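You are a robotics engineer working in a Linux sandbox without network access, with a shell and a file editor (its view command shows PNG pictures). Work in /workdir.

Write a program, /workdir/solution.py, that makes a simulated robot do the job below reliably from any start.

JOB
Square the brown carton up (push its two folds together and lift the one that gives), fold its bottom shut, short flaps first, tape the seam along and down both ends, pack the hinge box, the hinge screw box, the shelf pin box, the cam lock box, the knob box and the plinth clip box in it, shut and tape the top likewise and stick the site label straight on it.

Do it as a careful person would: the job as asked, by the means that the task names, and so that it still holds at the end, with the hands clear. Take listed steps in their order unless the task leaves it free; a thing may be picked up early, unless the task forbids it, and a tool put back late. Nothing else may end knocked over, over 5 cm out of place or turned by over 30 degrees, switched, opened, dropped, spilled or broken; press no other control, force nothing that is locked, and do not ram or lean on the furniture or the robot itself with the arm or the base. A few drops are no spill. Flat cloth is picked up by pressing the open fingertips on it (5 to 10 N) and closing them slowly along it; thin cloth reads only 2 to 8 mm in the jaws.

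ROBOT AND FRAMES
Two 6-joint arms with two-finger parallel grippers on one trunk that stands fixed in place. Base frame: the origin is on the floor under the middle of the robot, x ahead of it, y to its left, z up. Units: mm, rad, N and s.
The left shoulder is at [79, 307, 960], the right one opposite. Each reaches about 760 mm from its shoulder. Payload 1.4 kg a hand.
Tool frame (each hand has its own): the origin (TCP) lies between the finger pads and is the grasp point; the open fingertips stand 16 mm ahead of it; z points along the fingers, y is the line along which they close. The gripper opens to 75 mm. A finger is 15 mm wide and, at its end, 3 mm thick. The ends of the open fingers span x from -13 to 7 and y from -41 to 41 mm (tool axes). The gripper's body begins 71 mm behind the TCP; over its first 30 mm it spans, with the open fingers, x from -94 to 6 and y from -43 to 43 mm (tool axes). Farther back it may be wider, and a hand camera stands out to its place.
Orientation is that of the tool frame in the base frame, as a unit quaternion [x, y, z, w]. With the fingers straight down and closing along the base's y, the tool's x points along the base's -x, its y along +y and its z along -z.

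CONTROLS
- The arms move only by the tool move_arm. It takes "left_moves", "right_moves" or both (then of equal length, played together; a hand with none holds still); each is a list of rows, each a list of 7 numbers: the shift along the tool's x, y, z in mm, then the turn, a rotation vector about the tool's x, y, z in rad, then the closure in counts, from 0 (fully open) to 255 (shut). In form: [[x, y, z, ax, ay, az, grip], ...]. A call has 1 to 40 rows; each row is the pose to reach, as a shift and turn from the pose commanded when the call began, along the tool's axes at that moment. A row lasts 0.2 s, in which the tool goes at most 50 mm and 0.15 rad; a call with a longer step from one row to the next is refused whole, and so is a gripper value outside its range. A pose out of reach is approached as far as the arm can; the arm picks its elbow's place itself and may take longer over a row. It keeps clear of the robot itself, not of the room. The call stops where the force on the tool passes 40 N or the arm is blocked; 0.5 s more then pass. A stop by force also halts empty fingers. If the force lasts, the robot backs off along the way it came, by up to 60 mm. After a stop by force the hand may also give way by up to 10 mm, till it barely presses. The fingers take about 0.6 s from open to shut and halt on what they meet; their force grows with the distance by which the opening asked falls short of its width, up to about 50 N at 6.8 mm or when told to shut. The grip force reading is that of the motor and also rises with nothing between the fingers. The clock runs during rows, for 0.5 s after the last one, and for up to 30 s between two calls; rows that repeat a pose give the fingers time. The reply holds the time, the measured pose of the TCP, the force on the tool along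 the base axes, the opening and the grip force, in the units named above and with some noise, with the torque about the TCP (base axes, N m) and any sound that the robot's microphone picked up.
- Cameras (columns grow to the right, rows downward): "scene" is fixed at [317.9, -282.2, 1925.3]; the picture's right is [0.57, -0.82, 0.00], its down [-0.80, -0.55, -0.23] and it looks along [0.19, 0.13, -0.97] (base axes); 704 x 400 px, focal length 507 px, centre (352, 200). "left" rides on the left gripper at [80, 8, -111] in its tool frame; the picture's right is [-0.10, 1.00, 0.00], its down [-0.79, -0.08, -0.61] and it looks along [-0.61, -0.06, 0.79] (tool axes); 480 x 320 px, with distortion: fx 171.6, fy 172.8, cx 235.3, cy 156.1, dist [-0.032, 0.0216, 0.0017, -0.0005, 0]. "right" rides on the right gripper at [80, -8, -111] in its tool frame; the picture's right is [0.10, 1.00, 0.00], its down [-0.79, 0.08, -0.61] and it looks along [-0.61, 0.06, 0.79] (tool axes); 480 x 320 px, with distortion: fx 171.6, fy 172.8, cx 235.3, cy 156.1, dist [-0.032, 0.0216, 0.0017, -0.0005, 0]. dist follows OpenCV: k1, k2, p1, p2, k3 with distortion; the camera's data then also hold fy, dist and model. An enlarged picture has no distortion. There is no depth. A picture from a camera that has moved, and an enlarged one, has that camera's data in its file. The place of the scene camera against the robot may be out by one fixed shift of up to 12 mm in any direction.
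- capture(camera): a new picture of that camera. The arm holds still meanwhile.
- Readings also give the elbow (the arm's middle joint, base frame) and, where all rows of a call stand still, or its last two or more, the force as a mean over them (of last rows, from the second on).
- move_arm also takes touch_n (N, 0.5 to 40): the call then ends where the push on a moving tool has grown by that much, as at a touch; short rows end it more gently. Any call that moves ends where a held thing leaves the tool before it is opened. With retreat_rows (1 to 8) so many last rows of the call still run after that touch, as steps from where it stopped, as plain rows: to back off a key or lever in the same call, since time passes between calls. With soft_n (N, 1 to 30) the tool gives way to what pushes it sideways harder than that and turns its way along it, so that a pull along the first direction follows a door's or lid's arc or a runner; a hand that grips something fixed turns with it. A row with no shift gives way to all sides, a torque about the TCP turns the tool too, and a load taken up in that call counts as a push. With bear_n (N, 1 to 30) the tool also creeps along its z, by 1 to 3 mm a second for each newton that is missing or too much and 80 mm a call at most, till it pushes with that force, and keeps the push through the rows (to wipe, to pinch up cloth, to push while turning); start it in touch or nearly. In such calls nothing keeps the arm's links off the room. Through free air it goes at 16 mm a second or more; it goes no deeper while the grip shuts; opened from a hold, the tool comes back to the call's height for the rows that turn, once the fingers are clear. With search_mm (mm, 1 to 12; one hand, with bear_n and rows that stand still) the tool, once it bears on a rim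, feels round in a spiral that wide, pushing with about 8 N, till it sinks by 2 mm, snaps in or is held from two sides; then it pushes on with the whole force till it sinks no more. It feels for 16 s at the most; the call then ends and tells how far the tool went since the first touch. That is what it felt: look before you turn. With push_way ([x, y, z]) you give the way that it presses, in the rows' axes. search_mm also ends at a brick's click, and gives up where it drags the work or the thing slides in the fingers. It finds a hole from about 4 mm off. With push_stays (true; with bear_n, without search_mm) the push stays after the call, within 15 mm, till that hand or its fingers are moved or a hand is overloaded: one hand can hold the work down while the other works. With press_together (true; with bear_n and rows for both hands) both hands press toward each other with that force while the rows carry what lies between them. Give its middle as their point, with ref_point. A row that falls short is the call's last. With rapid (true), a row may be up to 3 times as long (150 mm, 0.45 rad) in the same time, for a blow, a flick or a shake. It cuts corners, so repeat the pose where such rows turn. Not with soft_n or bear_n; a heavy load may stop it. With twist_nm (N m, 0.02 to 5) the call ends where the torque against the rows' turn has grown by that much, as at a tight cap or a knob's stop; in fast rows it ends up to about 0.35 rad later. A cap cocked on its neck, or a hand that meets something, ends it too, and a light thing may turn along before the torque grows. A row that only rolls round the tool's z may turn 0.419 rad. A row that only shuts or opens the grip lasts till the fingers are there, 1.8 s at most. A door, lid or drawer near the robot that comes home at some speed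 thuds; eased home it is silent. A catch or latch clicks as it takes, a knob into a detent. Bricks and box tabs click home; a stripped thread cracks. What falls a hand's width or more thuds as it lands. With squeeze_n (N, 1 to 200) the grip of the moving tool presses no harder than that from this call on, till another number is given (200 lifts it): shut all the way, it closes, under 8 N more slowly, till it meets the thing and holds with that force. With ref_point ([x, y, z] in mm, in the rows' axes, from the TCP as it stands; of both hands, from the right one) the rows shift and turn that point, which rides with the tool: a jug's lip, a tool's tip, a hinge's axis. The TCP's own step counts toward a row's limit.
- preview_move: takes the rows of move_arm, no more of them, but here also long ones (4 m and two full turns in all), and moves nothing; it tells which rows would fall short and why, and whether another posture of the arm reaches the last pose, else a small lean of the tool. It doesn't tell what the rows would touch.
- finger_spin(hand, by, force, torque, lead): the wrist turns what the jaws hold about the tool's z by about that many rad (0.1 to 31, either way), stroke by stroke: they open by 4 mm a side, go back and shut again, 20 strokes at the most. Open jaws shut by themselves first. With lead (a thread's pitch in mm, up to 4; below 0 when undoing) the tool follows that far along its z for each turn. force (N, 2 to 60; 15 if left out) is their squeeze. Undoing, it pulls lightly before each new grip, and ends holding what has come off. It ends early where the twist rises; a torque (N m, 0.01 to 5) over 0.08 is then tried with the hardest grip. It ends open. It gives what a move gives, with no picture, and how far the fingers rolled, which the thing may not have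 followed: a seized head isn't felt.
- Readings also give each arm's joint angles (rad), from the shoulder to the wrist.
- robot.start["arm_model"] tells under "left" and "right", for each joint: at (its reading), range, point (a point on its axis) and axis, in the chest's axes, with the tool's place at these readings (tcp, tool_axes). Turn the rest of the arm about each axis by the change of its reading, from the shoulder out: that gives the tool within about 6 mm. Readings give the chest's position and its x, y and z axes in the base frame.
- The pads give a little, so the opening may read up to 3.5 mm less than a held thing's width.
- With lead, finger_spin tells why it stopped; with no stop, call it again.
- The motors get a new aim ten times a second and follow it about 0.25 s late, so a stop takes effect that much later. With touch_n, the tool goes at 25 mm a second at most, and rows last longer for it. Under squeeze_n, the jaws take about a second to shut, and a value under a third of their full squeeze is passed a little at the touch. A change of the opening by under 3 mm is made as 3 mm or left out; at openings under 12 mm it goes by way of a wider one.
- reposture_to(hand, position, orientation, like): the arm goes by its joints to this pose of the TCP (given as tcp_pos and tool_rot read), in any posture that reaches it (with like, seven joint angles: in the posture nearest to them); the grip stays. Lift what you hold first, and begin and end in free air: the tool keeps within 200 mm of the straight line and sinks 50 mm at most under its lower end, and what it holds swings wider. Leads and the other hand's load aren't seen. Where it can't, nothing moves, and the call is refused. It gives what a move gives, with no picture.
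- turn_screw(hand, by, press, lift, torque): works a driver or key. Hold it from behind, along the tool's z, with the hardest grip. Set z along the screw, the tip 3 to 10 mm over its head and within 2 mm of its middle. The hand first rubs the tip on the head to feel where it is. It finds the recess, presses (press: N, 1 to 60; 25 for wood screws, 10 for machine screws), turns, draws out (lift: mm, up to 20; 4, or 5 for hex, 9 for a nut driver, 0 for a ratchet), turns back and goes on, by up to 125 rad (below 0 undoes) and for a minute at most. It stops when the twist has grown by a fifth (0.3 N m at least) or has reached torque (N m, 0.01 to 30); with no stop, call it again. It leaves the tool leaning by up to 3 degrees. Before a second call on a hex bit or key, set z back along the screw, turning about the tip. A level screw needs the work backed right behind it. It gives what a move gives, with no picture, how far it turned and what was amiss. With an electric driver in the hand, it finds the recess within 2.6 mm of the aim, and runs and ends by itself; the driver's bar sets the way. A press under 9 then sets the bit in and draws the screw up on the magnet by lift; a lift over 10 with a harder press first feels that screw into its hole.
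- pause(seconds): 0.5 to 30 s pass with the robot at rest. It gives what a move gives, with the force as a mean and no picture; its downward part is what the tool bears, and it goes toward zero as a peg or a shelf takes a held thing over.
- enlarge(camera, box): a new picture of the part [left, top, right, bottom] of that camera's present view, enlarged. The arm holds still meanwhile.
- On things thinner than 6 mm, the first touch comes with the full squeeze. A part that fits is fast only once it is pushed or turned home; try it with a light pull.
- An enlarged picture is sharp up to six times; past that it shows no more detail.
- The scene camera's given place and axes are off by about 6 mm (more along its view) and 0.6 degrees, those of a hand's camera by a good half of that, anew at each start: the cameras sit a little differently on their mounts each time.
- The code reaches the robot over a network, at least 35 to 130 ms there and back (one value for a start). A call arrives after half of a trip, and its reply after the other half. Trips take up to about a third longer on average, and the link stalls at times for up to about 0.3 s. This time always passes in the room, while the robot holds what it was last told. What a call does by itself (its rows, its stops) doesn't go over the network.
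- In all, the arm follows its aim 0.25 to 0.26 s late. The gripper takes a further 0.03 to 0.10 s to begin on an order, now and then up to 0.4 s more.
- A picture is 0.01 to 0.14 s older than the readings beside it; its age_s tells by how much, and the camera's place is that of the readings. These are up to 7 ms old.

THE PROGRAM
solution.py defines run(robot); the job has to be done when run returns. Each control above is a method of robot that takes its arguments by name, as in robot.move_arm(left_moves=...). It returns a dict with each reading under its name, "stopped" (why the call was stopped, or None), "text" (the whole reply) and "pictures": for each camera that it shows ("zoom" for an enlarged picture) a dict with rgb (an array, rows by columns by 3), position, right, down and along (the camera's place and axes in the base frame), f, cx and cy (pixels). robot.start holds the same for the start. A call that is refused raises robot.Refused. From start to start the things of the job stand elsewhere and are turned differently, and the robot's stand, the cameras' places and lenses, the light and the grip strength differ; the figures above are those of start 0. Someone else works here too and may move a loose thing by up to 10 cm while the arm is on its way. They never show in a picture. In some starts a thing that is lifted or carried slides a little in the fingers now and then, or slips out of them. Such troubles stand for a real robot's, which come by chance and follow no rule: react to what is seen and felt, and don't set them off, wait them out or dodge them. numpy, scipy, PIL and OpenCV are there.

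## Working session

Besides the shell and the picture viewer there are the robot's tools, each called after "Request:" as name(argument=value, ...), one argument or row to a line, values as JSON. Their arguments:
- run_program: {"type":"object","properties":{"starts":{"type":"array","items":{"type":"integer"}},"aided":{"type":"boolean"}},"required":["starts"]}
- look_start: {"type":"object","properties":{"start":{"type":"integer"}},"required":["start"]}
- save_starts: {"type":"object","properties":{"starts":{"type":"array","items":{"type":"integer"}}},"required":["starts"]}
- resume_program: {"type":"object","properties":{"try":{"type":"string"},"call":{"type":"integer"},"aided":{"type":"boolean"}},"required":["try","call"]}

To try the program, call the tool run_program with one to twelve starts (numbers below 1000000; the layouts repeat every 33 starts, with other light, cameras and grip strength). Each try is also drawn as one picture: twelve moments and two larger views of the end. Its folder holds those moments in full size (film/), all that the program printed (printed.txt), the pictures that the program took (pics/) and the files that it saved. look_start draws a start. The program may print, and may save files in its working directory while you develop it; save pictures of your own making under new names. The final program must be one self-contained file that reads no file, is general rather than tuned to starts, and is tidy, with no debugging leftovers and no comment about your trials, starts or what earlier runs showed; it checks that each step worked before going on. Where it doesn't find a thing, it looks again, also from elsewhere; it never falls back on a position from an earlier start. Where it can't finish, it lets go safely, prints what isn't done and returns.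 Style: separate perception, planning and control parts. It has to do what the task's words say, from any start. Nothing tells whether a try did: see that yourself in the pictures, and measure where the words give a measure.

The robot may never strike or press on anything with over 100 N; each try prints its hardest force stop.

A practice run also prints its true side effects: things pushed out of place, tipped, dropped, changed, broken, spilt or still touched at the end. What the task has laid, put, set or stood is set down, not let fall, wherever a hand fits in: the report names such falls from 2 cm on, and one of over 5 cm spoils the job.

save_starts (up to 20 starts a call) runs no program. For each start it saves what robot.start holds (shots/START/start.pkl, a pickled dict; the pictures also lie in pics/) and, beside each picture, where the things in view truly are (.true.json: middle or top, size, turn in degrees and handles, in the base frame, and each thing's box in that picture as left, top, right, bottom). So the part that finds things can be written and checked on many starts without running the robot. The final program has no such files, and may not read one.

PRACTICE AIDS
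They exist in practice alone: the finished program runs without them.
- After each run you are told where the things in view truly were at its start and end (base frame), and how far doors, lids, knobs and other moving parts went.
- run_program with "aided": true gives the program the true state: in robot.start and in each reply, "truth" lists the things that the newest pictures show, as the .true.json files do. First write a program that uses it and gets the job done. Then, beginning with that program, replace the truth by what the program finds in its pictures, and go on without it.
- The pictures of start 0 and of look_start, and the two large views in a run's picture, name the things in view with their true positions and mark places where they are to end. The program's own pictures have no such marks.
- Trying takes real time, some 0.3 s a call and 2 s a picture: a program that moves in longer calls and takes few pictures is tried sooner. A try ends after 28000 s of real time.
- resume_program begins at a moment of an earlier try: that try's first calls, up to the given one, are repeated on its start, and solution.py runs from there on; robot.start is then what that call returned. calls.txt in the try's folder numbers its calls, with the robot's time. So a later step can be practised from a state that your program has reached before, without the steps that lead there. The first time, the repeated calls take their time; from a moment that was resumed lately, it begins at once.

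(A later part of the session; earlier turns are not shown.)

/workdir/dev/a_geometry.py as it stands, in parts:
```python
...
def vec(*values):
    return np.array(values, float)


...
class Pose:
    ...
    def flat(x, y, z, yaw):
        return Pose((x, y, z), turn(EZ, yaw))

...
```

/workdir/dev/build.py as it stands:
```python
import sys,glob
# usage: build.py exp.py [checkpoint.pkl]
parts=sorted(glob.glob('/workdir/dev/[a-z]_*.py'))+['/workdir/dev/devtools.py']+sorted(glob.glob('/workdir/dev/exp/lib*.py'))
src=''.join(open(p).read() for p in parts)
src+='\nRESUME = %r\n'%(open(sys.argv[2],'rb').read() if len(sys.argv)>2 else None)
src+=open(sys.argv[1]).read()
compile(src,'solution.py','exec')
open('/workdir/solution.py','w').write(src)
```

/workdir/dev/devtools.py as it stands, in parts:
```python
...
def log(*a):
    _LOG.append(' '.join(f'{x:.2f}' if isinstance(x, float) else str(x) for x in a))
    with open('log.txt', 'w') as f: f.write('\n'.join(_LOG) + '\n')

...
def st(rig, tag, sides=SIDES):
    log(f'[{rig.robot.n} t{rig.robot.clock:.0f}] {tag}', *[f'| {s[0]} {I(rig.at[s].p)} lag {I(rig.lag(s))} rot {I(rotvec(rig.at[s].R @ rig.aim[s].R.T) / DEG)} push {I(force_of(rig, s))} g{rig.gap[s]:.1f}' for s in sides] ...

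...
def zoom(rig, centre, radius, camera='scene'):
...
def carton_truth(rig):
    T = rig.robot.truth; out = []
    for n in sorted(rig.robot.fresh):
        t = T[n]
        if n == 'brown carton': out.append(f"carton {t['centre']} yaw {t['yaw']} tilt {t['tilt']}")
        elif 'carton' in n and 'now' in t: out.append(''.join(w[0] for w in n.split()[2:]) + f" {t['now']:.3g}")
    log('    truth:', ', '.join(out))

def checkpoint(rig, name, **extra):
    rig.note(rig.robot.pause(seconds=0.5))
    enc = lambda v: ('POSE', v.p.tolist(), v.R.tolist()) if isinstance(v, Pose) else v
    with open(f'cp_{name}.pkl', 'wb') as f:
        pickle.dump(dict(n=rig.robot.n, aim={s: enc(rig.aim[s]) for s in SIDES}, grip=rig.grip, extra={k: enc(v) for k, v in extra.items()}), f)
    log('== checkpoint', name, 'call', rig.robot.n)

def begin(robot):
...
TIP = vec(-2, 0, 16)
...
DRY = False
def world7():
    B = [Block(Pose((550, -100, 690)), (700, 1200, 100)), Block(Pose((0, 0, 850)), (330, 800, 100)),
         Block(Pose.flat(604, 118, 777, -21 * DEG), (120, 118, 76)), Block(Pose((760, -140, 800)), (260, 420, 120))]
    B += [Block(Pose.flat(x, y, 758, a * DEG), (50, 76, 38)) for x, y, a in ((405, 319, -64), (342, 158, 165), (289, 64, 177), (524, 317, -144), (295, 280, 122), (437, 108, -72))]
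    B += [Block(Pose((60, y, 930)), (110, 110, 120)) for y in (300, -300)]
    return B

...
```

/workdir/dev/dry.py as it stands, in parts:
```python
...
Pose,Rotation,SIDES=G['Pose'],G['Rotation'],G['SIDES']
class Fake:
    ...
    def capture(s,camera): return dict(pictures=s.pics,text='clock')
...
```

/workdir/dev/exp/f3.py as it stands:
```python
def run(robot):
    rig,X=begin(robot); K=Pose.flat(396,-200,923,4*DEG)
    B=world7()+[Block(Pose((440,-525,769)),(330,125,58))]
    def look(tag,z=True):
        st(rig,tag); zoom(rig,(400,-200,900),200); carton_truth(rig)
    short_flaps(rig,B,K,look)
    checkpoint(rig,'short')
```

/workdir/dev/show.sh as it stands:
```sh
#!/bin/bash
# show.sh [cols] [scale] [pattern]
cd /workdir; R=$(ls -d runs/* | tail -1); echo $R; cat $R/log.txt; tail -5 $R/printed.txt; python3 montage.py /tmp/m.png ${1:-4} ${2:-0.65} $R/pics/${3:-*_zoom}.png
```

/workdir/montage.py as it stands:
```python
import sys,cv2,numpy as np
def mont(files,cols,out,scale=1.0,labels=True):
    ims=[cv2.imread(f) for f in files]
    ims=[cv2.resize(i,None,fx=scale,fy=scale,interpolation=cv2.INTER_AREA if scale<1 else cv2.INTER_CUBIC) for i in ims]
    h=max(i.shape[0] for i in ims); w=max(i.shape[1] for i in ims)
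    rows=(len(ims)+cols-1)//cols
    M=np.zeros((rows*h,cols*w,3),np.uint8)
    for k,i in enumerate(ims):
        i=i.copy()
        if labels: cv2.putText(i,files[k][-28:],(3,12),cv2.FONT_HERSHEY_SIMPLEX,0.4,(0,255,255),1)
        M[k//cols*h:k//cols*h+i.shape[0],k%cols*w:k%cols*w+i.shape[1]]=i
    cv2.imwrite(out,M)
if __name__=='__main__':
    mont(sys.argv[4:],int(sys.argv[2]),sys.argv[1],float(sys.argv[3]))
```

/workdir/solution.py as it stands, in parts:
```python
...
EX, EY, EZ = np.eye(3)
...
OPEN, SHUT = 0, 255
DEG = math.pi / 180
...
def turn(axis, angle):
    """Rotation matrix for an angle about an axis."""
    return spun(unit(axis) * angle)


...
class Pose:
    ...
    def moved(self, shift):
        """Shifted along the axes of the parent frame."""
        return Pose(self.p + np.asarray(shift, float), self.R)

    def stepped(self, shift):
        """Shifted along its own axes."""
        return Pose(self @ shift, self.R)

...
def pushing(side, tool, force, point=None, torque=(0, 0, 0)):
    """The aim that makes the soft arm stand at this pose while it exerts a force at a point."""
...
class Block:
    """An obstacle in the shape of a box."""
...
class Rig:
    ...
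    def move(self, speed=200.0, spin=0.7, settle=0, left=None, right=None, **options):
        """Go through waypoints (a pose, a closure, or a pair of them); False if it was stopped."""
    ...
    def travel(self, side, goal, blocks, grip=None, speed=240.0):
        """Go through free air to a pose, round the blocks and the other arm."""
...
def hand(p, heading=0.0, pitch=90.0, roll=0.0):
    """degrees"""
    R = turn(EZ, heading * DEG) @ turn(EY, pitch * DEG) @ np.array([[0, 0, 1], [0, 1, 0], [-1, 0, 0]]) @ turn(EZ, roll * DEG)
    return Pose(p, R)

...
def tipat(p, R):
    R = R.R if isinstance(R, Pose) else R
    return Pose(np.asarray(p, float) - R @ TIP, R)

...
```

Request:
resume_program(
  try="028_start7",
  call=53,
  aided=true,
)

```text
start 7: the program ran to its end; ended at 94 s after 22 calls; force stops 0; side effects: site carton left bottom is still touched; site carton right bottom is still touched; picture: runs/035_start7/film.png
truly, at the start (base frame, mm): brown carton middle [411.0, -120.0, 742.0], turned -90.0 degrees; hinge box middle [405.0, 319.0, 758.0], turned -64.0 degrees; brown carton inside top [366.0, -120.0, 828.0], turned -90.0 degrees; hinge screw box middle [342.0, 158.0, 756.0], turned 165.0 degrees; shelf pin box middle [289.0, 64.0, 754.0], turned 177.0 degrees; cam lock box middle [524.0, 317.0, 757.0], turned -144.0 degrees; knob box middle [295.0, 280.0, 759.0], turned 122.0 degrees; plinth clip box middle [437.0, 108.0, 757.0], turned -72.0 degrees; site label middle [580.0, 127.0, 815.0], turned -111.0 degrees; brown carton left bottom flap middle [321.0, -84.0, 749.0], turned to 0.0 degrees (shut 90.0, open 0.0); brown carton front bottom flap middle [317.0, -119.0, 742.0], turned to 0.0 degrees (shut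 90.0, open 0.0); brown carton left wall middle [411.0, -85.0, 749.0], turned to 2.0 degrees (shut 90.0, open 0.0); brown carton back bottom flap middle [316.0, -289.0, 752.0], turned to 0.0 degrees (shut 90.0, open 0.0); brown carton left top flap middle [501.0, -86.0, 749.0], turned to 0.0 degrees (shut 90.0, open 0.0); brown carton front top flap middle [505.0, -121.0, 742.0], turned to 0.0 degrees (shut 90.0, open 0.0); brown carton back wall middle [410.0, -290.0, 752.0], turned to 178.0 degrees (shut 90.0, open 0.0)
truly, at the end (base frame, mm): brown carton middle [325.0, -191.0, 876.0], turned -56.0 degrees; hinge box middle [405.0, 319.0, 758.0], turned -64.0 degrees; brown carton inside top [397.0, -143.0, 921.0], turned -56.0 degrees; hinge screw box middle [342.0, 158.0, 756.0], turned 165.0 degrees; shelf pin box middle [289.0, 64.0, 754.0], turned 177.0 degrees; cam lock box middle [524.0, 317.0, 757.0], turned -144.0 degrees; knob box middle [295.0, 280.0, 759.0], turned 122.0 degrees; plinth clip box middle [437.0, 108.0, 757.0], turned -72.0 degrees; site label middle [580.0, 127.0, 815.0], turned -111.0 degrees; brown carton left bottom flap middle [344.0, -102.0, 966.0], turned to 4.4 degrees (shut 90.0, open 0.0); brown carton right bottom flap middle [478.0, -298.0, 966.0], turned to 4.6 degrees (shut 90.0, open 0.0); brown carton front bottom flap middle [324.0, -191.0, 970.0], turned to -1.2 degrees (shut 90.0, open 0.0); brown carton left wall middle [344.0, -98.0, 876.0], turned to 49.4 degrees (shut 90.0, open 0.0); brown carton back bottom flap middle [498.0, -208.0, 970.0], turned to -1.3 degrees (shut 90.0, open 0.0); brown carton right wall middle [478.0, -301.0, 876.0], turned to 49.4 degrees (shut 90.0, open 0.0); brown carton back wall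 middle [497.0, -209.0, 876.0], turned to 130.6 degrees (shut 90.0, open 0.0)
truly, parts that move: brown carton left bottom flap turns from 90 (shut) to 0 (open) degrees: 0 at the start, 0 to 9.6 on the way, 4.4 at the end; brown carton front bottom flap turns from 90 (shut) to 0 (open) degrees: 0 at the start, -1.2 to 0.3 on the way, -1.2 at the end; brown carton left wall turns from 90 (shut) to 0 (open) degrees: 2 at the start, 2 to 81.4 on the way, 49.4 at the end; brown carton back bottom flap turns from 90 (shut) to 0 (open) degrees: 0 at the start, -1.3 to 0 on the way, -1.3 at the end; brown carton left top flap turns from 90 (shut) to 0 (open) degrees: 0 at the start, 0 to 0.2 on the way, 0.2 at the end; brown carton front top flap turns from 90 (shut) to 0 (open) degrees: 0 at the start, 0 to 0 on the way, 0 at the end; brown carton back wall turns from 90 (shut) to 0 (open) degrees: 178 at the start, 98.6 to 178 on the way, 130.6 at the end; brown carton right bottom flap turns from 90 (shut) to 0 (open) degrees: -0 at the start, -0 to 9.1 on the way, 4.6 at the end
```

```bash
cd /workdir/dev; ./show.sh 3 0.6
```

```text
runs/035_start7
plan left (35, 15) 0.70
plan right (20, 15) 1.00
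[56 t84] -10 | l 384,-47,986 lag 0,1,1 rot 0,0,0 push 0,-1,0 g0.0 | r 402,-343,995 lag 0,-2,-2 rot 0,0,0 push 0,0,0 g0.0
    truth: carton [310.0, -193.0, 876.0] yaw -86.0 tilt 90, bbf -0.4, bw 98.6, fbf 0.3, lbf -0, lw 81.4, rbf -0, rw 81.4
[array([386.3, -62.1, 982.2]), array([ 405.3, -338.8,  979.4])] [[387.0, -78.0, 876.0], [406.0, -321.0, 876.0]]
[59 t86] -4 | l 384,-52,987 lag 0,2,-1 rot 0,0,0 push 0,-1,0 g0.0 | r 401,-336,996 lag 0,-1,-1 rot 0,0,0 push 0,0,0 g0.0
    truth: carton [310.0, -193.0, 876.0] yaw -86.0 tilt 90, bbf -0.4, bw 98.6, fbf 0.3, lbf -0, lw 81.4, rbf 0, rw 81.4
[array([386.9, -67.1, 981.8]), array([ 404.9, -331.9,  981.3])] [[387.0, -78.0, 876.0], [406.0, -321.0, 876.0]]
[61 t87] 0 | l 385,-56,988 lag 1,2,-1 rot 0,0,0 push 0,0,0 g0.0 | r 402,-333,997 lag 1,-2,-1 rot 0,0,0 push 0,0,0 g0.0
    truth: carton [310.0, -192.0, 876.0] yaw -85.0 tilt 90, bbf -0.4, bw 98.6, fbf 0.3, lbf 0.8, lw 81.4, rbf 1, rw 81.4
[array([387.8, -71.4, 982.5]), array([ 405.5, -328.7,  981.6])] [[387.0, -76.0, 876.0], [407.0, -319.0, 876.0]]
[63 t88] 3 | l 385,-59,989 lag 0,4,-2 rot 0,0,1 push 0,-2,-1 g0.0 | r 401,-329,998 lag 1,-4,-2 rot -1,0,0 push 0,1,0 g0.0
    truth: carton [310.0, -192.0, 876.0] yaw -85.0 tilt 90, bbf -0.4, bw 98.6, fbf 0.3, lbf 2.8, lw 81.4, rbf 3.7, rw 81.4
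[array([387.4, -73.9, 982.7]), array([ 404.5, -325.3,  982.3])] [[387.0, -76.0, 876.0], [407.0, -319.0, 876.0]]
[65 t88] 6 | l 386,-62,989 lag 2,7,-3 rot 1,0,1 push 0,-2,-1 g0.0 | r 401,-325,998 lag 2,-6,-1 rot -1,-1,0 push 0,1,0 g0.0
    truth: carton [311.0, -192.0, 876.0] yaw -85.0 tilt 90, bbf -0.4, bw 98.7, fbf 0.3, lbf 5.2, lw 81.3, rbf 6.2, rw 81.3
[array([388.7, -76.3, 982.4]), array([ 404.8, -321.5,  983.2])] [[387.0, -76.0, 876.0], [407.0, -319.0, 876.0]]
[67 t90] 9 | l 386,-65,989 lag 3,9,-4 rot 1,0,2 push 0,-3,-1 g0.0 | r 401,-322,997 lag 3,-7,-2 rot -2,-1,-1 push 0,2,0 g0.0
    truth: carton [311.0, -192.0, 876.0] yaw -85.0 tilt 90, bbf -0.4, bw 98.7, fbf 0.3, lbf 7.8, lw 81.3, rbf 9.1, rw 81.3
[array([389.1, -79.2, 982.1]), array([ 404.4, -317.7,  981.9])] [[387.0, -76.0, 876.0], [407.0, -319.0, 876.0]]
[69 t90] 12 | l 387,-70,991 lag 4,10,-3 rot 1,0,2 push 0,-3,-1 g0.0 | r 400,-319,997 lag 4,-10,-2 rot -2,-1,-1 push 0,2,0 g0.0
    truth: carton [321.0, -194.0, 876.0] yaw -77.0 tilt 90, bbf -0.4, bw 106, fbf -0.2, lbf 8.7, lw 73.8, rbf 8.2, rw 73.8
[array([390. , -83.5, 983.1]), array([ 403.5, -315.3,  981.7])] [[381.0, -79.0, 876.0], [435.0, -317.0, 876.0]]
[71 t91] 16 | l 382,-81,992 lag 1,6,-2 rot 1,0,1 push 0,-1,-1 g0.0 | r 396,-308,994 lag 2,-5,-4 rot -1,0,0 push 0,1,1 g0.0
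    truth: carton [324.0, -192.0, 876.0] yaw -61.0 tilt 90, bbf -1.2, bw 125, fbf -1.2, lbf 4.7, lw 55.3, rbf 5.2, rw 55.3
[array([385. , -95. , 983.7]), array([ 399.4, -303.7,  979.3])] [[353.0, -92.0, 876.0], [468.0, -306.0, 876.0]]
[73 t92] 20 | l 380,-88,991 lag 0,6,-1 rot 1,0,1 push 0,-2,-1 g0.0 | r 393,-302,994 lag 1,-6,-3 rot -1,0,0 push 0,2,0 g0.0
    truth: carton [325.0, -191.0, 876.0] yaw -56.0 tilt 90, bbf -1.3, bw 130, fbf -1.2, lbf 4.4, lw 49.5, rbf 4.6, rw 49.5
[array([ 383.4, -101.5,  982.2]), array([ 396.5, -298. ,  979.1])] [[345.0, -98.0, 876.0], [478.0, -302.0, 876.0]]
== checkpoint short call 75
```

View /tmp/m.png

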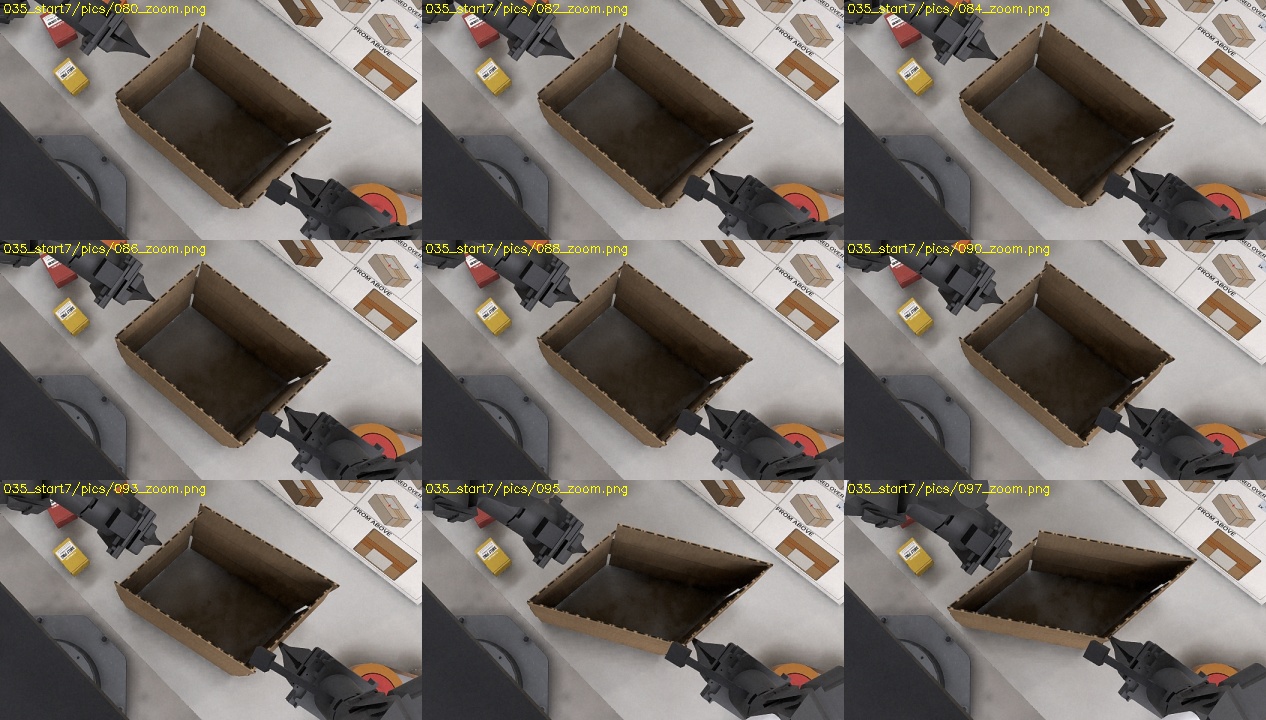

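```bash
cd /workdir/dev
cat > exp/lib2.py <<'E'
def g(mm): return int(np.clip(255-3.4*mm,0,255))
def flap_point(K,o,half,a,r=60,off=5,shift=0):
    a*=DEG; return K@(o*(half-r*math.sin(a)+off*math.cos(a))+EZ*(r*math.cos(a)+off*math.sin(a))+shift)
def short_flaps(rig,B,K,look,deep=150):
    BB=B+[Block(K.stepped((0,0,-47)),(190,270,272))]; O=dict(left=EY,right=-EY)
    def P(s,a,off=4,f=0,b=None):
        b=a if b is None else b
        pt=flap_point(K,O[s],122,a,off=off)
        if s=='left': p=tipat(pt,K.R@hand((0,0,0),-82,min(b+14,58)).R); gap=0
        else:
            gap=np.interp(b,(45,80),(50,0))
            p=tipat(pt,K.R@turn(EX,15*DEG)@hand((0,0,0),0,72,np.interp(b,(50,95),(0,90))).R).stepped((0,gap/2,0))
        return pushing(s,p,-f*K.R@(O[s]*math.cos(a*DEG)+EZ*math.sin(a*DEG)),pt),g(gap)
    rig.travel('left',P('left',0,30)[0],BB,SHUT); p,gg=P('right',0,22); rig.travel('right',p.moved((0,0,50)),BB,gg); rig.move(right=p)
    def both(A,f=0,b=None,**k): rig.move(**{s:[P(s,a,4,np.clip(a/5,0,f),b) for a in A] for s in SIDES},**k)
    both((0,15,30,45),4,speed=60,settle=1); look('45')
    both((60,75,90),4,speed=60,settle=1); look('90')
    both((105,120,135,deep),4,speed=60,settle=5); look('150')
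    both((130,110,90,70,50,30),b=100,speed=100); look('back')
    rig.move(**{s:P(s,0,30,b=100) for s in SIDES}); look('away')
E
python3 build.py exp/f3.py ../runs/028_start7/cp_stand.pkl && python3 dry.py 2>&1 | tail -4; python3 -c "
exec(open('/workdir/solution.py').read()); print(hand((0,0,0),0,90,90).R)"
```

```text
dry ok 17 s
[[-0.  1.  0.]
 [ 1.  0.  0.]
 [-0.  0. -1.]]
```

Request:
resume_program(
  try="028_start7",
  call=53,
  aided=true,
)

```text
start 7: the program ran to its end; ended at 97 s after 15 calls; force stops 0; side effects: site carton right bottom is still touched; picture: runs/036_start7/film.png
truly, at the start (base frame, mm): brown carton middle [411.0, -120.0, 742.0], turned -90.0 degrees; hinge box middle [405.0, 319.0, 758.0], turned -64.0 degrees; brown carton inside top [366.0, -120.0, 828.0], turned -90.0 degrees; hinge screw box middle [342.0, 158.0, 756.0], turned 165.0 degrees; shelf pin box middle [289.0, 64.0, 754.0], turned 177.0 degrees; cam lock box middle [524.0, 317.0, 757.0], turned -144.0 degrees; knob box middle [295.0, 280.0, 759.0], turned 122.0 degrees; plinth clip box middle [437.0, 108.0, 757.0], turned -72.0 degrees; site label middle [580.0, 127.0, 815.0], turned -111.0 degrees; brown carton left bottom flap middle [321.0, -84.0, 749.0], turned to 0.0 degrees (shut 90.0, open 0.0); brown carton front bottom flap middle [317.0, -119.0, 742.0], turned to 0.0 degrees (shut 90.0, open 0.0); brown carton left wall middle [411.0, -85.0, 749.0], turned to 2.0 degrees (shut 90.0, open 0.0); brown carton back bottom flap middle [316.0, -289.0, 752.0], turned to 0.0 degrees (shut 90.0, open 0.0); brown carton left top flap middle [501.0, -86.0, 749.0], turned to 0.0 degrees (shut 90.0, open 0.0); brown carton front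 top flap middle [505.0, -121.0, 742.0], turned to 0.0 degrees (shut 90.0, open 0.0); brown carton back wall middle [410.0, -290.0, 752.0], turned to 178.0 degrees (shut 90.0, open 0.0)
truly, at the end (base frame, mm): brown carton middle [481.0, -222.0, 962.0], turned -127.0 degrees; hinge box middle [405.0, 319.0, 758.0], turned -64.0 degrees; brown carton inside top [540.0, -284.0, 1009.0], turned -127.0 degrees; hinge screw box middle [342.0, 158.0, 756.0], turned 165.0 degrees; shelf pin box middle [289.0, 64.0, 754.0], turned 177.0 degrees; cam lock box middle [524.0, 317.0, 757.0], turned -144.0 degrees; knob box middle [295.0, 280.0, 759.0], turned 122.0 degrees; plinth clip box middle [437.0, 108.0, 757.0], turned -72.0 degrees; site label middle [580.0, 127.0, 815.0], turned -111.0 degrees; brown carton right bottom flap middle [398.0, -416.0, 999.0], turned to -4.5 degrees (shut 90.0, open 0.0); brown carton right wall middle [419.0, -398.0, 914.0], turned to 42.6 degrees (shut 90.0, open 0.0); brown carton back bottom flap middle [489.0, -413.0, 1022.0], turned to -10.2 degrees (shut 90.0, open 0.0); brown carton back wall middle [502.0, -391.0, 933.0], turned to 137.4 degrees (shut 90.0, open 0.0); brown carton front bottom flap middle [461.0, -239.0, 1052.0], turned to -1.5 degrees (shut 90.0, open 0.0); brown carton right top flap middle [439.0, -381.0, 828.0], turned to 1.1 degrees (shut 90.0, open 0.0); brown carton left bottom flap middle [544.0, -232.0, 1067.0], turned to 1.5 degrees (shut 90.0, open 0.0)
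truly, parts that move: brown carton left bottom flap turns from 90 (shut) to 0 (open) degrees: 0 at the start, 0 to 4.4 on the way, 1.5 at the end; brown carton front bottom flap turns from 90 (shut) to 0 (open) degrees: 0 at the start, -2.7 to 0.3 on the way, -1.5 at the end; brown carton left wall turns from 90 (shut) to 0 (open) degrees: 2 at the start, 2 to 81.4 on the way, 25.4 at the end; brown carton back bottom flap turns from 90 (shut) to 0 (open) degrees: 0 at the start, -25 to 0 on the way, -10.2 at the end; brown carton left top flap turns from 90 (shut) to 0 (open) degrees: 0 at the start, -1 to 0.2 on the way, -0.9 at the end; brown carton front top flap turns from 90 (shut) to 0 (open) degrees: 0 at the start, 0 to 1.5 on the way, 1.5 at the end; brown carton back wall turns from 90 (shut) to 0 (open) degrees: 178 at the start, 98.6 to 178 on the way, 137.4 at the end; brown carton right bottom flap turns from 90 (shut) to 0 (open) degrees: -0 at the start, -4.5 to 10.1 on the way, -4.5 at the end
```

```bash
cd /workdir/dev; ./show.sh 3 0.6
```

```text
runs/036_start7
[57 t86] 45 | l 390,-111,992 lag 5,7,20 rot -1,-2,1 push 1,-3,-5 g0.0 | r 392,-264,985 lag 6,-13,1 rot -3,-2,-1 push 0,3,-1 g49.9
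    truth: carton [301.0, -142.0, 876.0] yaw -64.0 tilt 90, bbf -3.3, bw 150, fbf -2.7, lbf 4.4, lw 30.1, rbf 4.6, rtf 0.1, rw 30.1
[60 t89] 90 | l 389,-119,926 lag 6,-1,8 rot -1,-1,0 push 0,-1,-2 g0.0 | r 392,-272,938 lag 5,-3,9 rot -2,-3,2 push 1,2,-4 g3.9
    truth: carton [377.0, -119.0, 881.0] yaw -74.0 tilt 67, bbf -12.4, bw 175, fbf -1.5, lbf 1.9, ltf 0.2, lw 5.4, rbf -0.3, rw 5.4
[62 t92] 150 | l 405,-90,886 lag 25,-16,20 rot -5,-6,0 push -3,2,-2 g0.0 | r 408,-298,902 lag 10,9,22 rot -1,-7,8 push 2,1,-8 g4.7
    truth: carton [412.0, -141.0, 855.0] yaw -76.0 tilt 51, bbf -25, bw 176, fbf -1.5, lbf 1.4, ltf -1, lw 3.6, rbf 10.1, rw 3.6
[64 t94] back | l 398,-99,995 lag 11,-4,5 rot -1,-2,0 push -1,0,0 g0.0 | r 386,-298,986 lag -12,0,-6 rot -2,2,3 push 2,1,1 g3.5
    truth: carton [382.0, -141.0, 937.0] yaw -81.0 tilt 74, bbf -14.2, bw 178, fbf -2.1, lbf 2.4, lw 2, rbf -0.8, rw 2
[66 t95] away | l 386,-38,994 lag 3,0,-1 rot 0,0,0 push 0,0,0 g0.0 | r 396,-355,995 lag -6,-1,-3 rot -1,1,1 push 1,1,0 g3.1
    truth: carton [467.0, -213.0, 963.0] yaw -119.0 tilt 84, bbf -10.2, btf -0.8, bw 146, fbf -1.5, rbf -3.3, rtf 1.1, rw 34.3
== checkpoint short call 68
```

View /tmp/m.png

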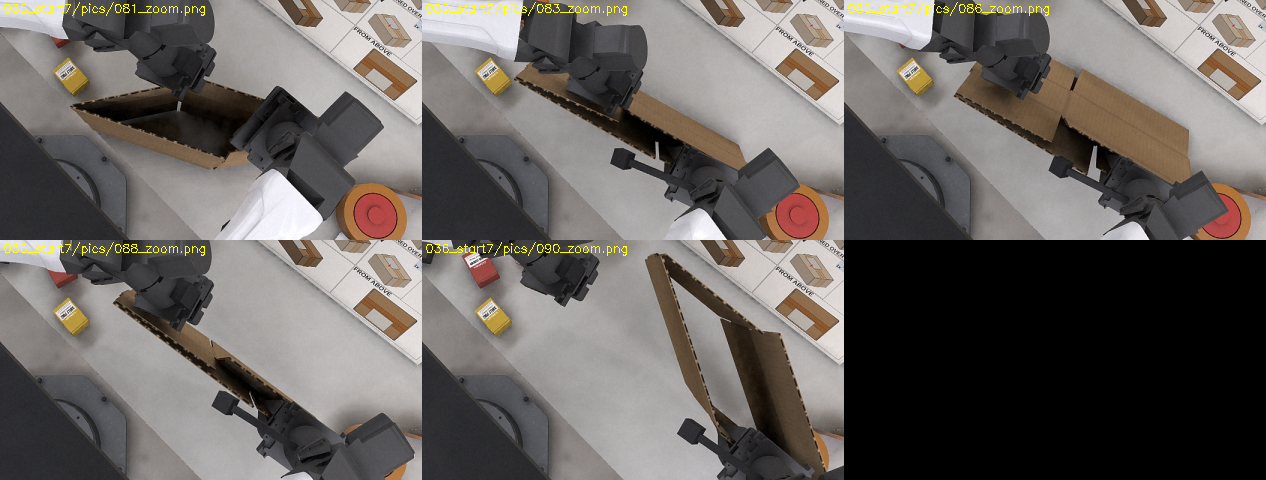

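```bash
cd /workdir/dev
cat > exp/lib2.py <<'E'
def g(mm): return int(np.clip(255-3.4*mm,0,255))
def flap_point(K,o,half,a,r=60,off=5,shift=0):
    a*=DEG; return K@(o*(half-r*math.sin(a)+off*math.cos(a))+EZ*(r*math.cos(a)+off*math.sin(a))+shift)
def short_flaps(rig,B,K,look,deep=150):
    BB=B+[Block(K.stepped((0,0,-47)),(190,270,272))]
    def R(a,lean,gap,r=56,off=2,dz=0):
        return tipat(flap_point(K,-EY,122,a,r,off,vec(-5,0,dz)),K.R@turn(EX,lean*DEG)@hand((0,0,0),0,75).R).stepped((0,max(gap,4)/2,0)),g(gap)
    def S(y,z,gap): return tipat(K@(-5,-122+y,z),K.R@hand((0,0,0),0,80).R).stepped((0,gap/2,0)),g(gap)
    def L(a,off=4,f=0,b=None):
        b=a if b is None else b; pt=flap_point(K,EY,122,a,off=off)
        return pushing('left',tipat(pt,K.R@hand((0,0,0),-82,min(b+20,58)).R),-f*K.R@(EY*math.cos(a*DEG)+EZ*math.sin(a*DEG)),pt)
    rig.travel('right',R(0,0,50,100,25)[0],BB,g(50)); rig.move(right=R(0,0,50,56,25),speed=100)
    rig.move(right=R(0,0,0),settle=4,squeeze_n=25); look('pinch')
    rig.move(right=[R(a,-a,0,dz=-min(6,a/2)) for a in (10,20,30,40,52)],speed=60,spin=.4); look('52')
    rig.travel('left',L(0,30).moved((0,0,-80)),BB,SHUT); rig.move(left=L(0,6).moved((0,0,-80)),speed=60)
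    rig.move(right=[R(52,-52,gp) for gp in (12,25,40,50)]+[R(60,-30,50),R(75,-10,50),R(100,0,50)],speed=60); look('100')
    rig.move(right=[R(75,0,50),R(40,0,50,80),S(-10,70,70),S(-10,-18,70)],speed=100); look('straddle')
    rig.move(left=[L(0,20).moved((0,0,-70)),L(0,20)]+[L(a,4,min(4,a/5)) for a in range(0,91,15)],speed=60); look('left90')
    rig.move(left=[L(a,4,4) for a in (105,120,135,deep)],right=[S(-3,-24,gp) for gp in (60,45,30,18)],speed=60,settle=5); look('deep')
    rig.move(left=[L(a,b=100) for a in (130,100,70,40)],right=[S(-10,-24,70),S(-10,-24,70),S(-10,20,70),S(-10,90,70)],speed=100); look('back')
    rig.move(left=L(0,30,b=100)); look('away')
E
python3 build.py exp/f3.py ../runs/028_start7/cp_stand.pkl && python3 dry.py 2>&1 | tail -4
```

```text
dry ok 28 s
```

Request:
resume_program(
  try="028_start7",
  call=53,
  aided=true,
)

```text
start 7: the program ran to its end; ended at 111 s after 22 calls; force stops 0; side effects: none; picture: runs/037_start7/film.png
truly, at the start (base frame, mm): brown carton middle [411.0, -120.0, 742.0], turned -90.0 degrees; hinge box middle [405.0, 319.0, 758.0], turned -64.0 degrees; brown carton inside top [366.0, -120.0, 828.0], turned -90.0 degrees; hinge screw box middle [342.0, 158.0, 756.0], turned 165.0 degrees; shelf pin box middle [289.0, 64.0, 754.0], turned 177.0 degrees; cam lock box middle [524.0, 317.0, 757.0], turned -144.0 degrees; knob box middle [295.0, 280.0, 759.0], turned 122.0 degrees; plinth clip box middle [437.0, 108.0, 757.0], turned -72.0 degrees; site label middle [580.0, 127.0, 815.0], turned -111.0 degrees; brown carton left bottom flap middle [321.0, -84.0, 749.0], turned to 0.0 degrees (shut 90.0, open 0.0); brown carton front bottom flap middle [317.0, -119.0, 742.0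], turned to 0.0 degrees (shut 90.0, open 0.0); brown carton left wall middle [411.0, -85.0, 749.0], turned to 2.0 degrees (shut 90.0, open 0.0); brown carton back bottom flap middle [316.0, -289.0, 752.0], turned to 0.0 degrees (shut 90.0, open 0.0); brown carton left top flap middle [501.0, -86.0, 749.0], turned to 0.0 degrees (shut 90.0, open 0.0); brown carton front top flap middle [505.0, -121.0, 742.0], turned to 0.0 degrees (shut 90.0, open 0.0); brown carton back wall middle [410.0, -290.0, 752.0], turned to 178.0 degrees (shut 90.0, open 0.0)
truly, at the end (base frame, mm): brown carton middle [305.0, -276.0, 876.0], turned -79.0 degrees; hinge box middle [405.0, 319.0, 758.0], turned -64.0 degrees; brown carton inside top [390.0, -259.0, 921.0], turned -79.0 degrees; hinge screw box middle [342.0, 158.0, 756.0], turned 165.0 degrees; shelf pin box middle [289.0, 64.0, 754.0], turned 177.0 degrees; cam lock box middle [524.0, 317.0, 757.0], turned -144.0 degrees; knob box middle [295.0, 280.0, 759.0], turned 122.0 degrees; plinth clip box middle [437.0, 108.0, 757.0], turned -72.0 degrees; site label middle [580.0, 127.0, 815.0], turned -111.0 degrees; brown carton right bottom flap middle [414.0, -367.0, 960.0], turned to 30.8 degrees (shut 90.0, open 0.0); brown carton back bottom flap middle [480.0, -263.0, 970.0], turned to -1.9 degrees (shut 90.0, open 0.0); brown carton front bottom flap middle [304.0, -276.0, 970.0], turned to -1.1 degrees (shut 90.0, open 0.0); brown carton left bottom flap middle [369.0, -158.0, 966.0], turned to 10.7 degrees (shut 90.0, open 0.0); brown carton left wall middle [368.0, -150.0, 876.0], turned to 82.6 degrees (shut 90.0, open 0.0); brown carton right wall middle [415.0, -389.0, 876.0], turned to 82.6 degrees (shut 90.0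, open 0.0); brown carton back wall middle [478.0, -263.0, 876.0], turned to 97.4 degrees (shut 90.0, open 0.0)
truly, parts that move: brown carton left bottom flap turns from 90 (shut) to 0 (open) degrees: 0 at the start, 0 to 24.5 on the way, 10.7 at the end; brown carton front bottom flap turns from 90 (shut) to 0 (open) degrees: 0 at the start, -1.1 to 0.3 on the way, -1.1 at the end; brown carton left wall turns from 90 (shut) to 0 (open) degrees: 2 at the start, 2 to 87.7 on the way, 82.6 at the end; brown carton back bottom flap turns from 90 (shut) to 0 (open) degrees: 0 at the start, -1.9 to 0 on the way, -1.9 at the end; brown carton left top flap turns from 90 (shut) to 0 (open) degrees: 0 at the start, 0 to 0.2 on the way, 0.2 at the end; brown carton front top flap turns from 90 (shut) to 0 (open) degrees: 0 at the start, 0 to 0 on the way, 0 at the end; brown carton back wall turns from 90 (shut) to 0 (open) degrees: 178 at the start, 93.6 to 178 on the way, 97.4 at the end; brown carton right bottom flap turns from 90 (shut) to 0 (open) degrees: -0 at the start, -1.6 to 87.2 on the way, 30.8 at the end
```

```bash
cd /workdir/dev; ./show.sh 4 0.55
```

```text
runs/037_start7
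[56 t84] pinch | l 407,143,918 lag -2,1,-3 rot 0,0,0 push 0,0,1 g0.0 | r 392,-323,995 lag -1,0,1 rot 0,0,0 push 0,0,0 g3.1
    truth: carton [297.0, -209.0, 876.0] yaw -79.0 tilt 90, bbf -0.4, bw 93.6, fbf 0.3, lw 86.4, rbf -1.6, rtf 0.1, rw 86.4
[59 t88] 52 | l 407,143,918 lag -2,1,-3 rot 0,0,0 push 0,0,1 g0.0 | r 396,-264,974 lag 6,2,13 rot 0,-4,0 push 0,-3,-5 g3.1
    truth: carton [308.0, -208.0, 876.0] yaw -81.0 tilt 90, bbf -1.5, bw 94.1, fbf 0.3, lbf -0, rbf 50.2, rtf 0.1, rw 85.9
[63 t94] 100 | l 383,-55,908 lag -1,2,1 rot 0,0,0 push 1,-3,-1 g0.0 | r 391,-250,944 lag 3,-7,14 rot -2,-2,0 push 1,2,-7 g49.9
    truth: carton [311.0, -206.0, 876.0] yaw -82.0 tilt 90, bbf -1.5, fbf 0.3, lbf -0, ltf 0.2, lw 87.7, rbf 87.2, rw 87.7
[65 t97] straddle | l 383,-55,908 lag -1,2,1 rot 0,0,0 push 1,-2,-1 g0.0 | r 391,-296,922 lag -2,2,1 rot 0,0,0 push 0,0,-1 g69.8
    truth: carton [309.0, -205.0, 876.0] yaw -82.0 tilt 90, fbf 0.3, lbf -0, ltf 0.2, lw 87.5, rbf 43, rtf 0.1, rw 87.5
[67 t102] left90 | l 390,-92,935 lag 7,25,17 rot 3,-1,2 push 0,-6,-7 g0.0 | r 392,-314,922 lag -1,-16,2 rot -4,0,-1 push 0,4,-1 g70.2
    truth: carton [306.0, -233.0, 878.0] yaw -81.0 tilt 90, bw 96, fbf -0.3, lbf 24.5, lw 84, rbf 42.9, rtf 0.1, rw 84
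[69 t105] deep | l 393,-90,930 lag 13,-16,64 rot -7,-5,0 push 3,-5,-16 g0.0 | r 396,-327,924 lag 2,-11,10 rot -3,-1,-1 push 1,2,-5 g47.2
    truth: carton [309.0, -233.0, 876.0] yaw -80.0 tilt 90, bw 96.8, fbf -0.4, lbf 16, lw 83.2, rbf 35.6, rtf 0.1, rw 83.2
[71 t108] back | l 390,-97,982 lag 2,7,-2 rot 2,0,1 push 0,-1,0 g0.0 | r 397,-302,1027 lag 4,-5,-1 rot -1,0,0 push 0,1,1 g70.2
    truth: carton [305.0, -276.0, 876.0] yaw -79.0 tilt 90, bbf -1.9, bw 97.4, fbf -1.1, lbf 10.7, lw 82.6, rbf 30.8, rw 82.6
[73 t110] away | l 383,-38,995 lag 0,0,0 rot 0,0,0 push 0,0,0 g0.0 | r 397,-301,1027 lag 4,-3,-1 rot -1,0,0 push 0,1,1 g70.2
    truth: carton [305.0, -276.0, 876.0] yaw -79.0 tilt 90, bbf -1.9, bw 97.4, fbf -1.1, lbf 10.7, lw 82.6, rbf 30.8, rw 82.6
== checkpoint short call 75
```

View /tmp/m.png

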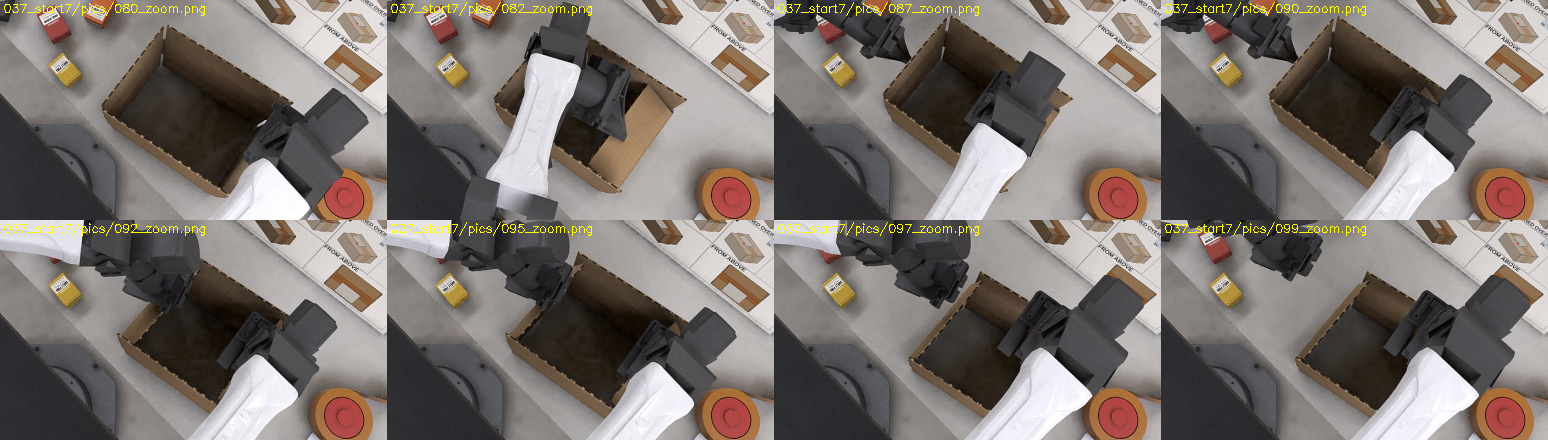

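```bash
cd /workdir/dev; cat > exp/lib2.py <<'E'
def g(mm): return int(np.clip(255-3.4*mm,0,255))
def flap_point(K,o,half,a,r=60,off=5,shift=0):
    a*=DEG; return K@(o*(half-r*math.sin(a)+off*math.cos(a))+EZ*(r*math.cos(a)+off*math.sin(a))+shift)
def short_flap(rig,B,K,sg,look):
    BB=B+[Block(K.stepped((0,0,-47)),(190,270,272))]
    def R(a,lean,gap,r=56,off=2,dz=0):
        return tipat(flap_point(K,sg*EY,122,a,r,off,vec(-5,0,dz)),K.R@turn(EX,sg*lean*DEG)@hand((0,0,0),0,75).R).stepped((0,-sg*max(gap,4)/2,0)),g(gap)
    def S(y,z,gap,f=0):
        p=tipat(K@(-15,sg*(122-y),z),K.R@hand((0,0,0),0,np.interp(z,(20,70),(85,75))).R); return pushing('right',p.stepped((0,sg*gap/2,0)),-f*EZ,p@TIP),g(gap)
    rig.travel('right',R(0,0,50,100,25)[0],BB,g(50)); rig.move(right=R(0,0,50,56,25),speed=100)
    rig.move(right=R(0,0,0),settle=4,squeeze_n=25); look('pinch')
    rig.move(right=[R(a,a,0,dz=-min(6,a/2)) for a in (10,20,30,40,52)],speed=60,spin=.4); look('52')
    rig.move(right=[R(54,52,gp,dz=-6) for gp in (12,25,40,50)]+[R(65,30,50,dz=-8),R(80,10,50,dz=-10),R(100,0,50,dz=-12)],speed=60); look('100')
    rig.move(right=[R(75,0,50),R(40,0,50,80),S(38,78,70),S(38,20,70,2),S(40,-26,70,7)],speed=80); look('straddle')
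    rig.move(right=[S(y,-28,gp,f) for y,gp,f in ((38,52,7),(32,38,7),(22,26,6),(13,16,4))],speed=30,settle=5,squeeze_n=40); look('deep')
    rig.move(right=[S(25,-26,40),S(38,-20,70),S(38,20,70),S(38,98,70)],speed=100); look('back')
def top_truth(rig,end='bottom'):
    rig.capture('scene'); T=rig.robot.truth
    if DRY: return Pose.flat(396,-200,923,0)
    l,r=[vec(*T[f'brown carton {s} {end} flap']['pivot']) for s in SIDES]; log('   pivots',l,r,[f'brown carton {s} {end} flap' in rig.robot.fresh for s in SIDES])
    d=l-r; return Pose.flat(*(l+r)/2,math.atan2(-d[0],d[1]))
E
cat > exp/f3.py <<'E'
def run(robot):
    rig,X=begin(robot); K=Pose.flat(400,-200,923,-2*DEG)
    B=world7()+[Block(Pose((440,-525,769)),(330,125,58))]
    def look(tag,z=True):
        st(rig,tag,['right']); zoom(rig,(400,-200,900),200); carton_truth(rig)
    short_flap(rig,B,K,-1,look)
    short_flap(rig,B,K,1,look)
    top_truth(rig)
    checkpoint(rig,'short')
E
python3 build.py exp/f3.py ../runs/028_start7/cp_stand.pkl && python3 dry.py 2>&1 | tail -4
```

```text
dry ok 37 s
```

Request:
resume_program(
  try="028_start7",
  call=53,
  aided=true,
)

```text
start 7: the program ran to its end; ended at 122 s after 31 calls; force stops 0; side effects: none; picture: runs/038_start7/film.png
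truly, at the start (base frame, mm): brown carton middle [411.0, -120.0, 742.0], turned -90.0 degrees; hinge box middle [405.0, 319.0, 758.0], turned -64.0 degrees; brown carton inside top [366.0, -120.0, 828.0], turned -90.0 degrees; hinge screw box middle [342.0, 158.0, 756.0], turned 165.0 degrees; shelf pin box middle [289.0, 64.0, 754.0], turned 177.0 degrees; cam lock box middle [524.0, 317.0, 757.0], turned -144.0 degrees; knob box middle [295.0, 280.0, 759.0], turned 122.0 degrees; plinth clip box middle [437.0, 108.0, 757.0], turned -72.0 degrees; site label middle [580.0, 127.0, 815.0], turned -111.0 degrees; brown carton left bottom flap middle [321.0, -84.0, 749.0], turned to 0.0 degrees (shut 90.0, open 0.0); brown carton front bottom flap middle [317.0, -119.0, 742.0], turned to 0.0 degrees (shut 90.0, open 0.0); brown carton left wall middle [411.0, -85.0, 749.0], turned to 2.0 degrees (shut 90.0, open 0.0); brown carton back bottom flap middle [316.0, -289.0, 752.0], turned to 0.0 degrees (shut 90.0, open 0.0); brown carton left top flap middle [501.0, -86.0, 749.0], turned to 0.0 degrees (shut 90.0, open 0.0); brown carton front top flap middle [505.0, -121.0, 742.0], turned to 0.0 degrees (shut 90.0, open 0.0); brown carton back wall middle [410.0, -290.0, 752.0], turned to 178.0 degrees (shut 90.0, open 0.0)
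truly, at the end (base frame, mm): brown carton middle [304.0, -217.0, 876.0], turned -86.0 degrees; hinge box middle [405.0, 319.0, 758.0], turned -64.0 degrees; brown carton inside top [391.0, -211.0, 921.0], turned -86.0 degrees; hinge screw box middle [342.0, 158.0, 756.0], turned 165.0 degrees; shelf pin box middle [289.0, 64.0, 754.0], turned 177.0 degrees; cam lock box middle [524.0, 317.0, 757.0], turned -144.0 degrees; knob box middle [295.0, 280.0, 759.0], turned 122.0 degrees; plinth clip box middle [437.0, 108.0, 757.0], turned -72.0 degrees; site label middle [580.0, 127.0, 815.0], turned -111.0 degrees; brown carton left bottom flap middle [383.0, -105.0, 965.0], turned to 16.9 degrees (shut 90.0, open 0.0); brown carton left wall middle [382.0, -93.0, 876.0], turned to 87.6 degrees (shut 90.0, open 0.0); brown carton front bottom flap middle [304.0, -217.0, 970.0], turned to 0.3 degrees (shut 90.0, open 0.0); brown carton back bottom flap middle [479.0, -211.0, 970.0], turned to -1.5 degrees (shut 90.0, open 0.0); brown carton back wall middle [478.0, -211.0, 876.0], turned to 92.4 degrees (shut 90.0, open 0.0); brown carton right bottom flap middle [398.0, -293.0, 928.0], turned to 83.3 degrees (shut 90.0, open 0.0); brown carton left top flap middle [382.0, -93.0, 787.0], turned to 0.2 degrees (shut 90.0, open 0.0)
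truly, parts that move: brown carton left bottom flap turns from 90 (shut) to 0 (open) degrees: 0 at the start, 0 to 52.4 on the way, 16.9 at the end; brown carton front bottom flap turns from 90 (shut) to 0 (open) degrees: 0 at the start, 0 to 0.3 on the way, 0.3 at the end; brown carton left wall turns from 90 (shut) to 0 (open) degrees: 2 at the start, 2 to 87.7 on the way, 87.6 at the end; brown carton back bottom flap turns from 90 (shut) to 0 (open) degrees: 0 at the start, -2.8 to 0 on the way, -1.5 at the end; brown carton left top flap turns from 90 (shut) to 0 (open) degrees: 0 at the start, 0 to 0.2 on the way, 0.2 at the end; brown carton front top flap turns from 90 (shut) to 0 (open) degrees: 0 at the start, -0.8 to 0 on the way, -0.2 at the end; brown carton back wall turns from 90 (shut) to 0 (open) degrees: 178 at the start, 92.2 to 178 on the way, 92.4 at the end; brown carton right bottom flap turns from 90 (shut) to 0 (open) degrees: -0 at the start, -2.1 to 158.3 on the way, 83.3 at the end
```

```bash
cd /workdir/dev; ./show.sh 6 0.37
```

```text
runs/038_start7
[56 t84] pinch | r 382,-323,995 lag -3,-1,1 rot 0,0,0 push 0,0,-1 g3.1
    truth: carton [304.0, -200.0, 877.0] yaw -83.0 tilt 90, bbf -0.4, bw 95.8, fbf 0.3, lw 84.2, rbf -2.1, rtf 0.1, rw 84.2
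[59 t88] 52 | r 392,-264,974 lag 6,2,13 rot 0,-4,1 push -1,-3,-5 g3.1
    truth: carton [317.0, -200.0, 877.0] yaw -85.0 tilt 90, bbf -2.8, bw 95.1, fbf 0.3, lbf -0, rbf 50.2, rtf 0.1, rw 84.9
[61 t90] 100 | r 391,-252,932 lag 4,-11,14 rot -3,-2,0 push 1,3,-7 g50.3
    truth: carton [325.0, -199.0, 876.0] yaw -87.0 tilt 90, bbf -1.4, bw 92.2, fbf 0.3, ftf -0.8, rbf 104, rtf 0.1, rw 87.8
[63 t94] straddle | r 375,-316,913 lag 2,4,13 rot 1,-1,0 push 0,-1,-7 g70.2
    truth: carton [323.0, -187.0, 876.0] yaw -89.0 tilt 90, bbf -1.5, bw 92.2, fbf 0.3, ftf -0.4, rbf 130, rtf 0.1, rw 87.8
   !! 65 move_arm stopped in row 9 (right hand): the held thing left the tool; the commanded pose is now the measured one
[65 t97] deep | r 374,-315,907 lag 0,0,0 rot 0,0,0 push 0,0,0 g16.0
    truth: carton [318.0, -197.0, 876.0] yaw -87.0 tilt 90, bbf -1.5, bw 92.5, fbf 0.3, ftf -0.2, rbf 158, rtf 0.1, rw 87.5
[67 t99] back | r 374,-318,1033 lag 0,0,-3 rot 0,0,0 push 0,0,2 g69.4
    truth: carton [318.0, -199.0, 876.0] yaw -86.0 tilt 90, bbf -1.5, bw 92.3, fbf 0.3, lbf -0, lw 87.7, rbf 101, rw 87.7
[71 t106] pinch | r 394,-78,992 lag 1,0,-1 rot 0,0,0 push 0,0,1 g2.7
    truth: carton [318.0, -202.0, 876.0] yaw -86.0 tilt 90, bbf -1.5, bw 92.3, fbf 0.3, lbf 1.1, ltf 0.2, lw 87.7, rbf 94.5
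[73 t110] 52 | r 388,-133,964 lag -3,1,3 rot 0,1,0 push 1,1,-1 g2.7
    truth: carton [311.0, -202.0, 876.0] yaw -89.0 tilt 88, bbf -1.5, bw 92.3, fbf 0.3, lbf 52.4, ltf 0.2, lw 87.7, rbf 91.8
[75 t112] 100 | r 402,-129,945 lag 11,29,27 rot 8,-4,1 push 2,-4,-9 g50.3
    truth: carton [309.0, -218.0, 876.0] yaw -88.0 tilt 90, bbf -1.4, bw 92.3, fbf 0.3, lbf 31.1, ltf 0.2, lw 87.7, rbf 83.4
[77 t116] straddle | r 415,-78,944 lag 31,3,48 rot 2,-11,1 push -1,3,-18 g69.8
    truth: carton [319.0, -217.0, 876.0] yaw -86.0 tilt 91, bbf -1.8, bw 92.4, fbf 0.3, lbf 18.3, ltf 0.2, lw 87.6, rbf 83.4
[79 t119] deep | r 414,-84,945 lag 29,0,44 rot 1,-10,-1 push -2,3,-16 g16.4
    truth: carton [317.0, -207.0, 884.0] yaw -86.0 tilt 91, bbf -1.9, bw 92.4, fbf 0.3, lbf 17, ltf 0.2, lw 87.6, rbf 83.3
[81 t121] back | r 384,-80,1033 lag 1,1,-3 rot -1,1,0 push 0,0,1 g69.4
    truth: carton [304.0, -217.0, 876.0] yaw -86.0 tilt 90, bbf -1.5, bw 92.4, fbf 0.3, lbf 16.9, ltf 0.2, lw 87.6, rbf 83.3
   pivots [382. -93. 923.] [ 400. -336.  923.] [True, True]
== checkpoint short call 84
```

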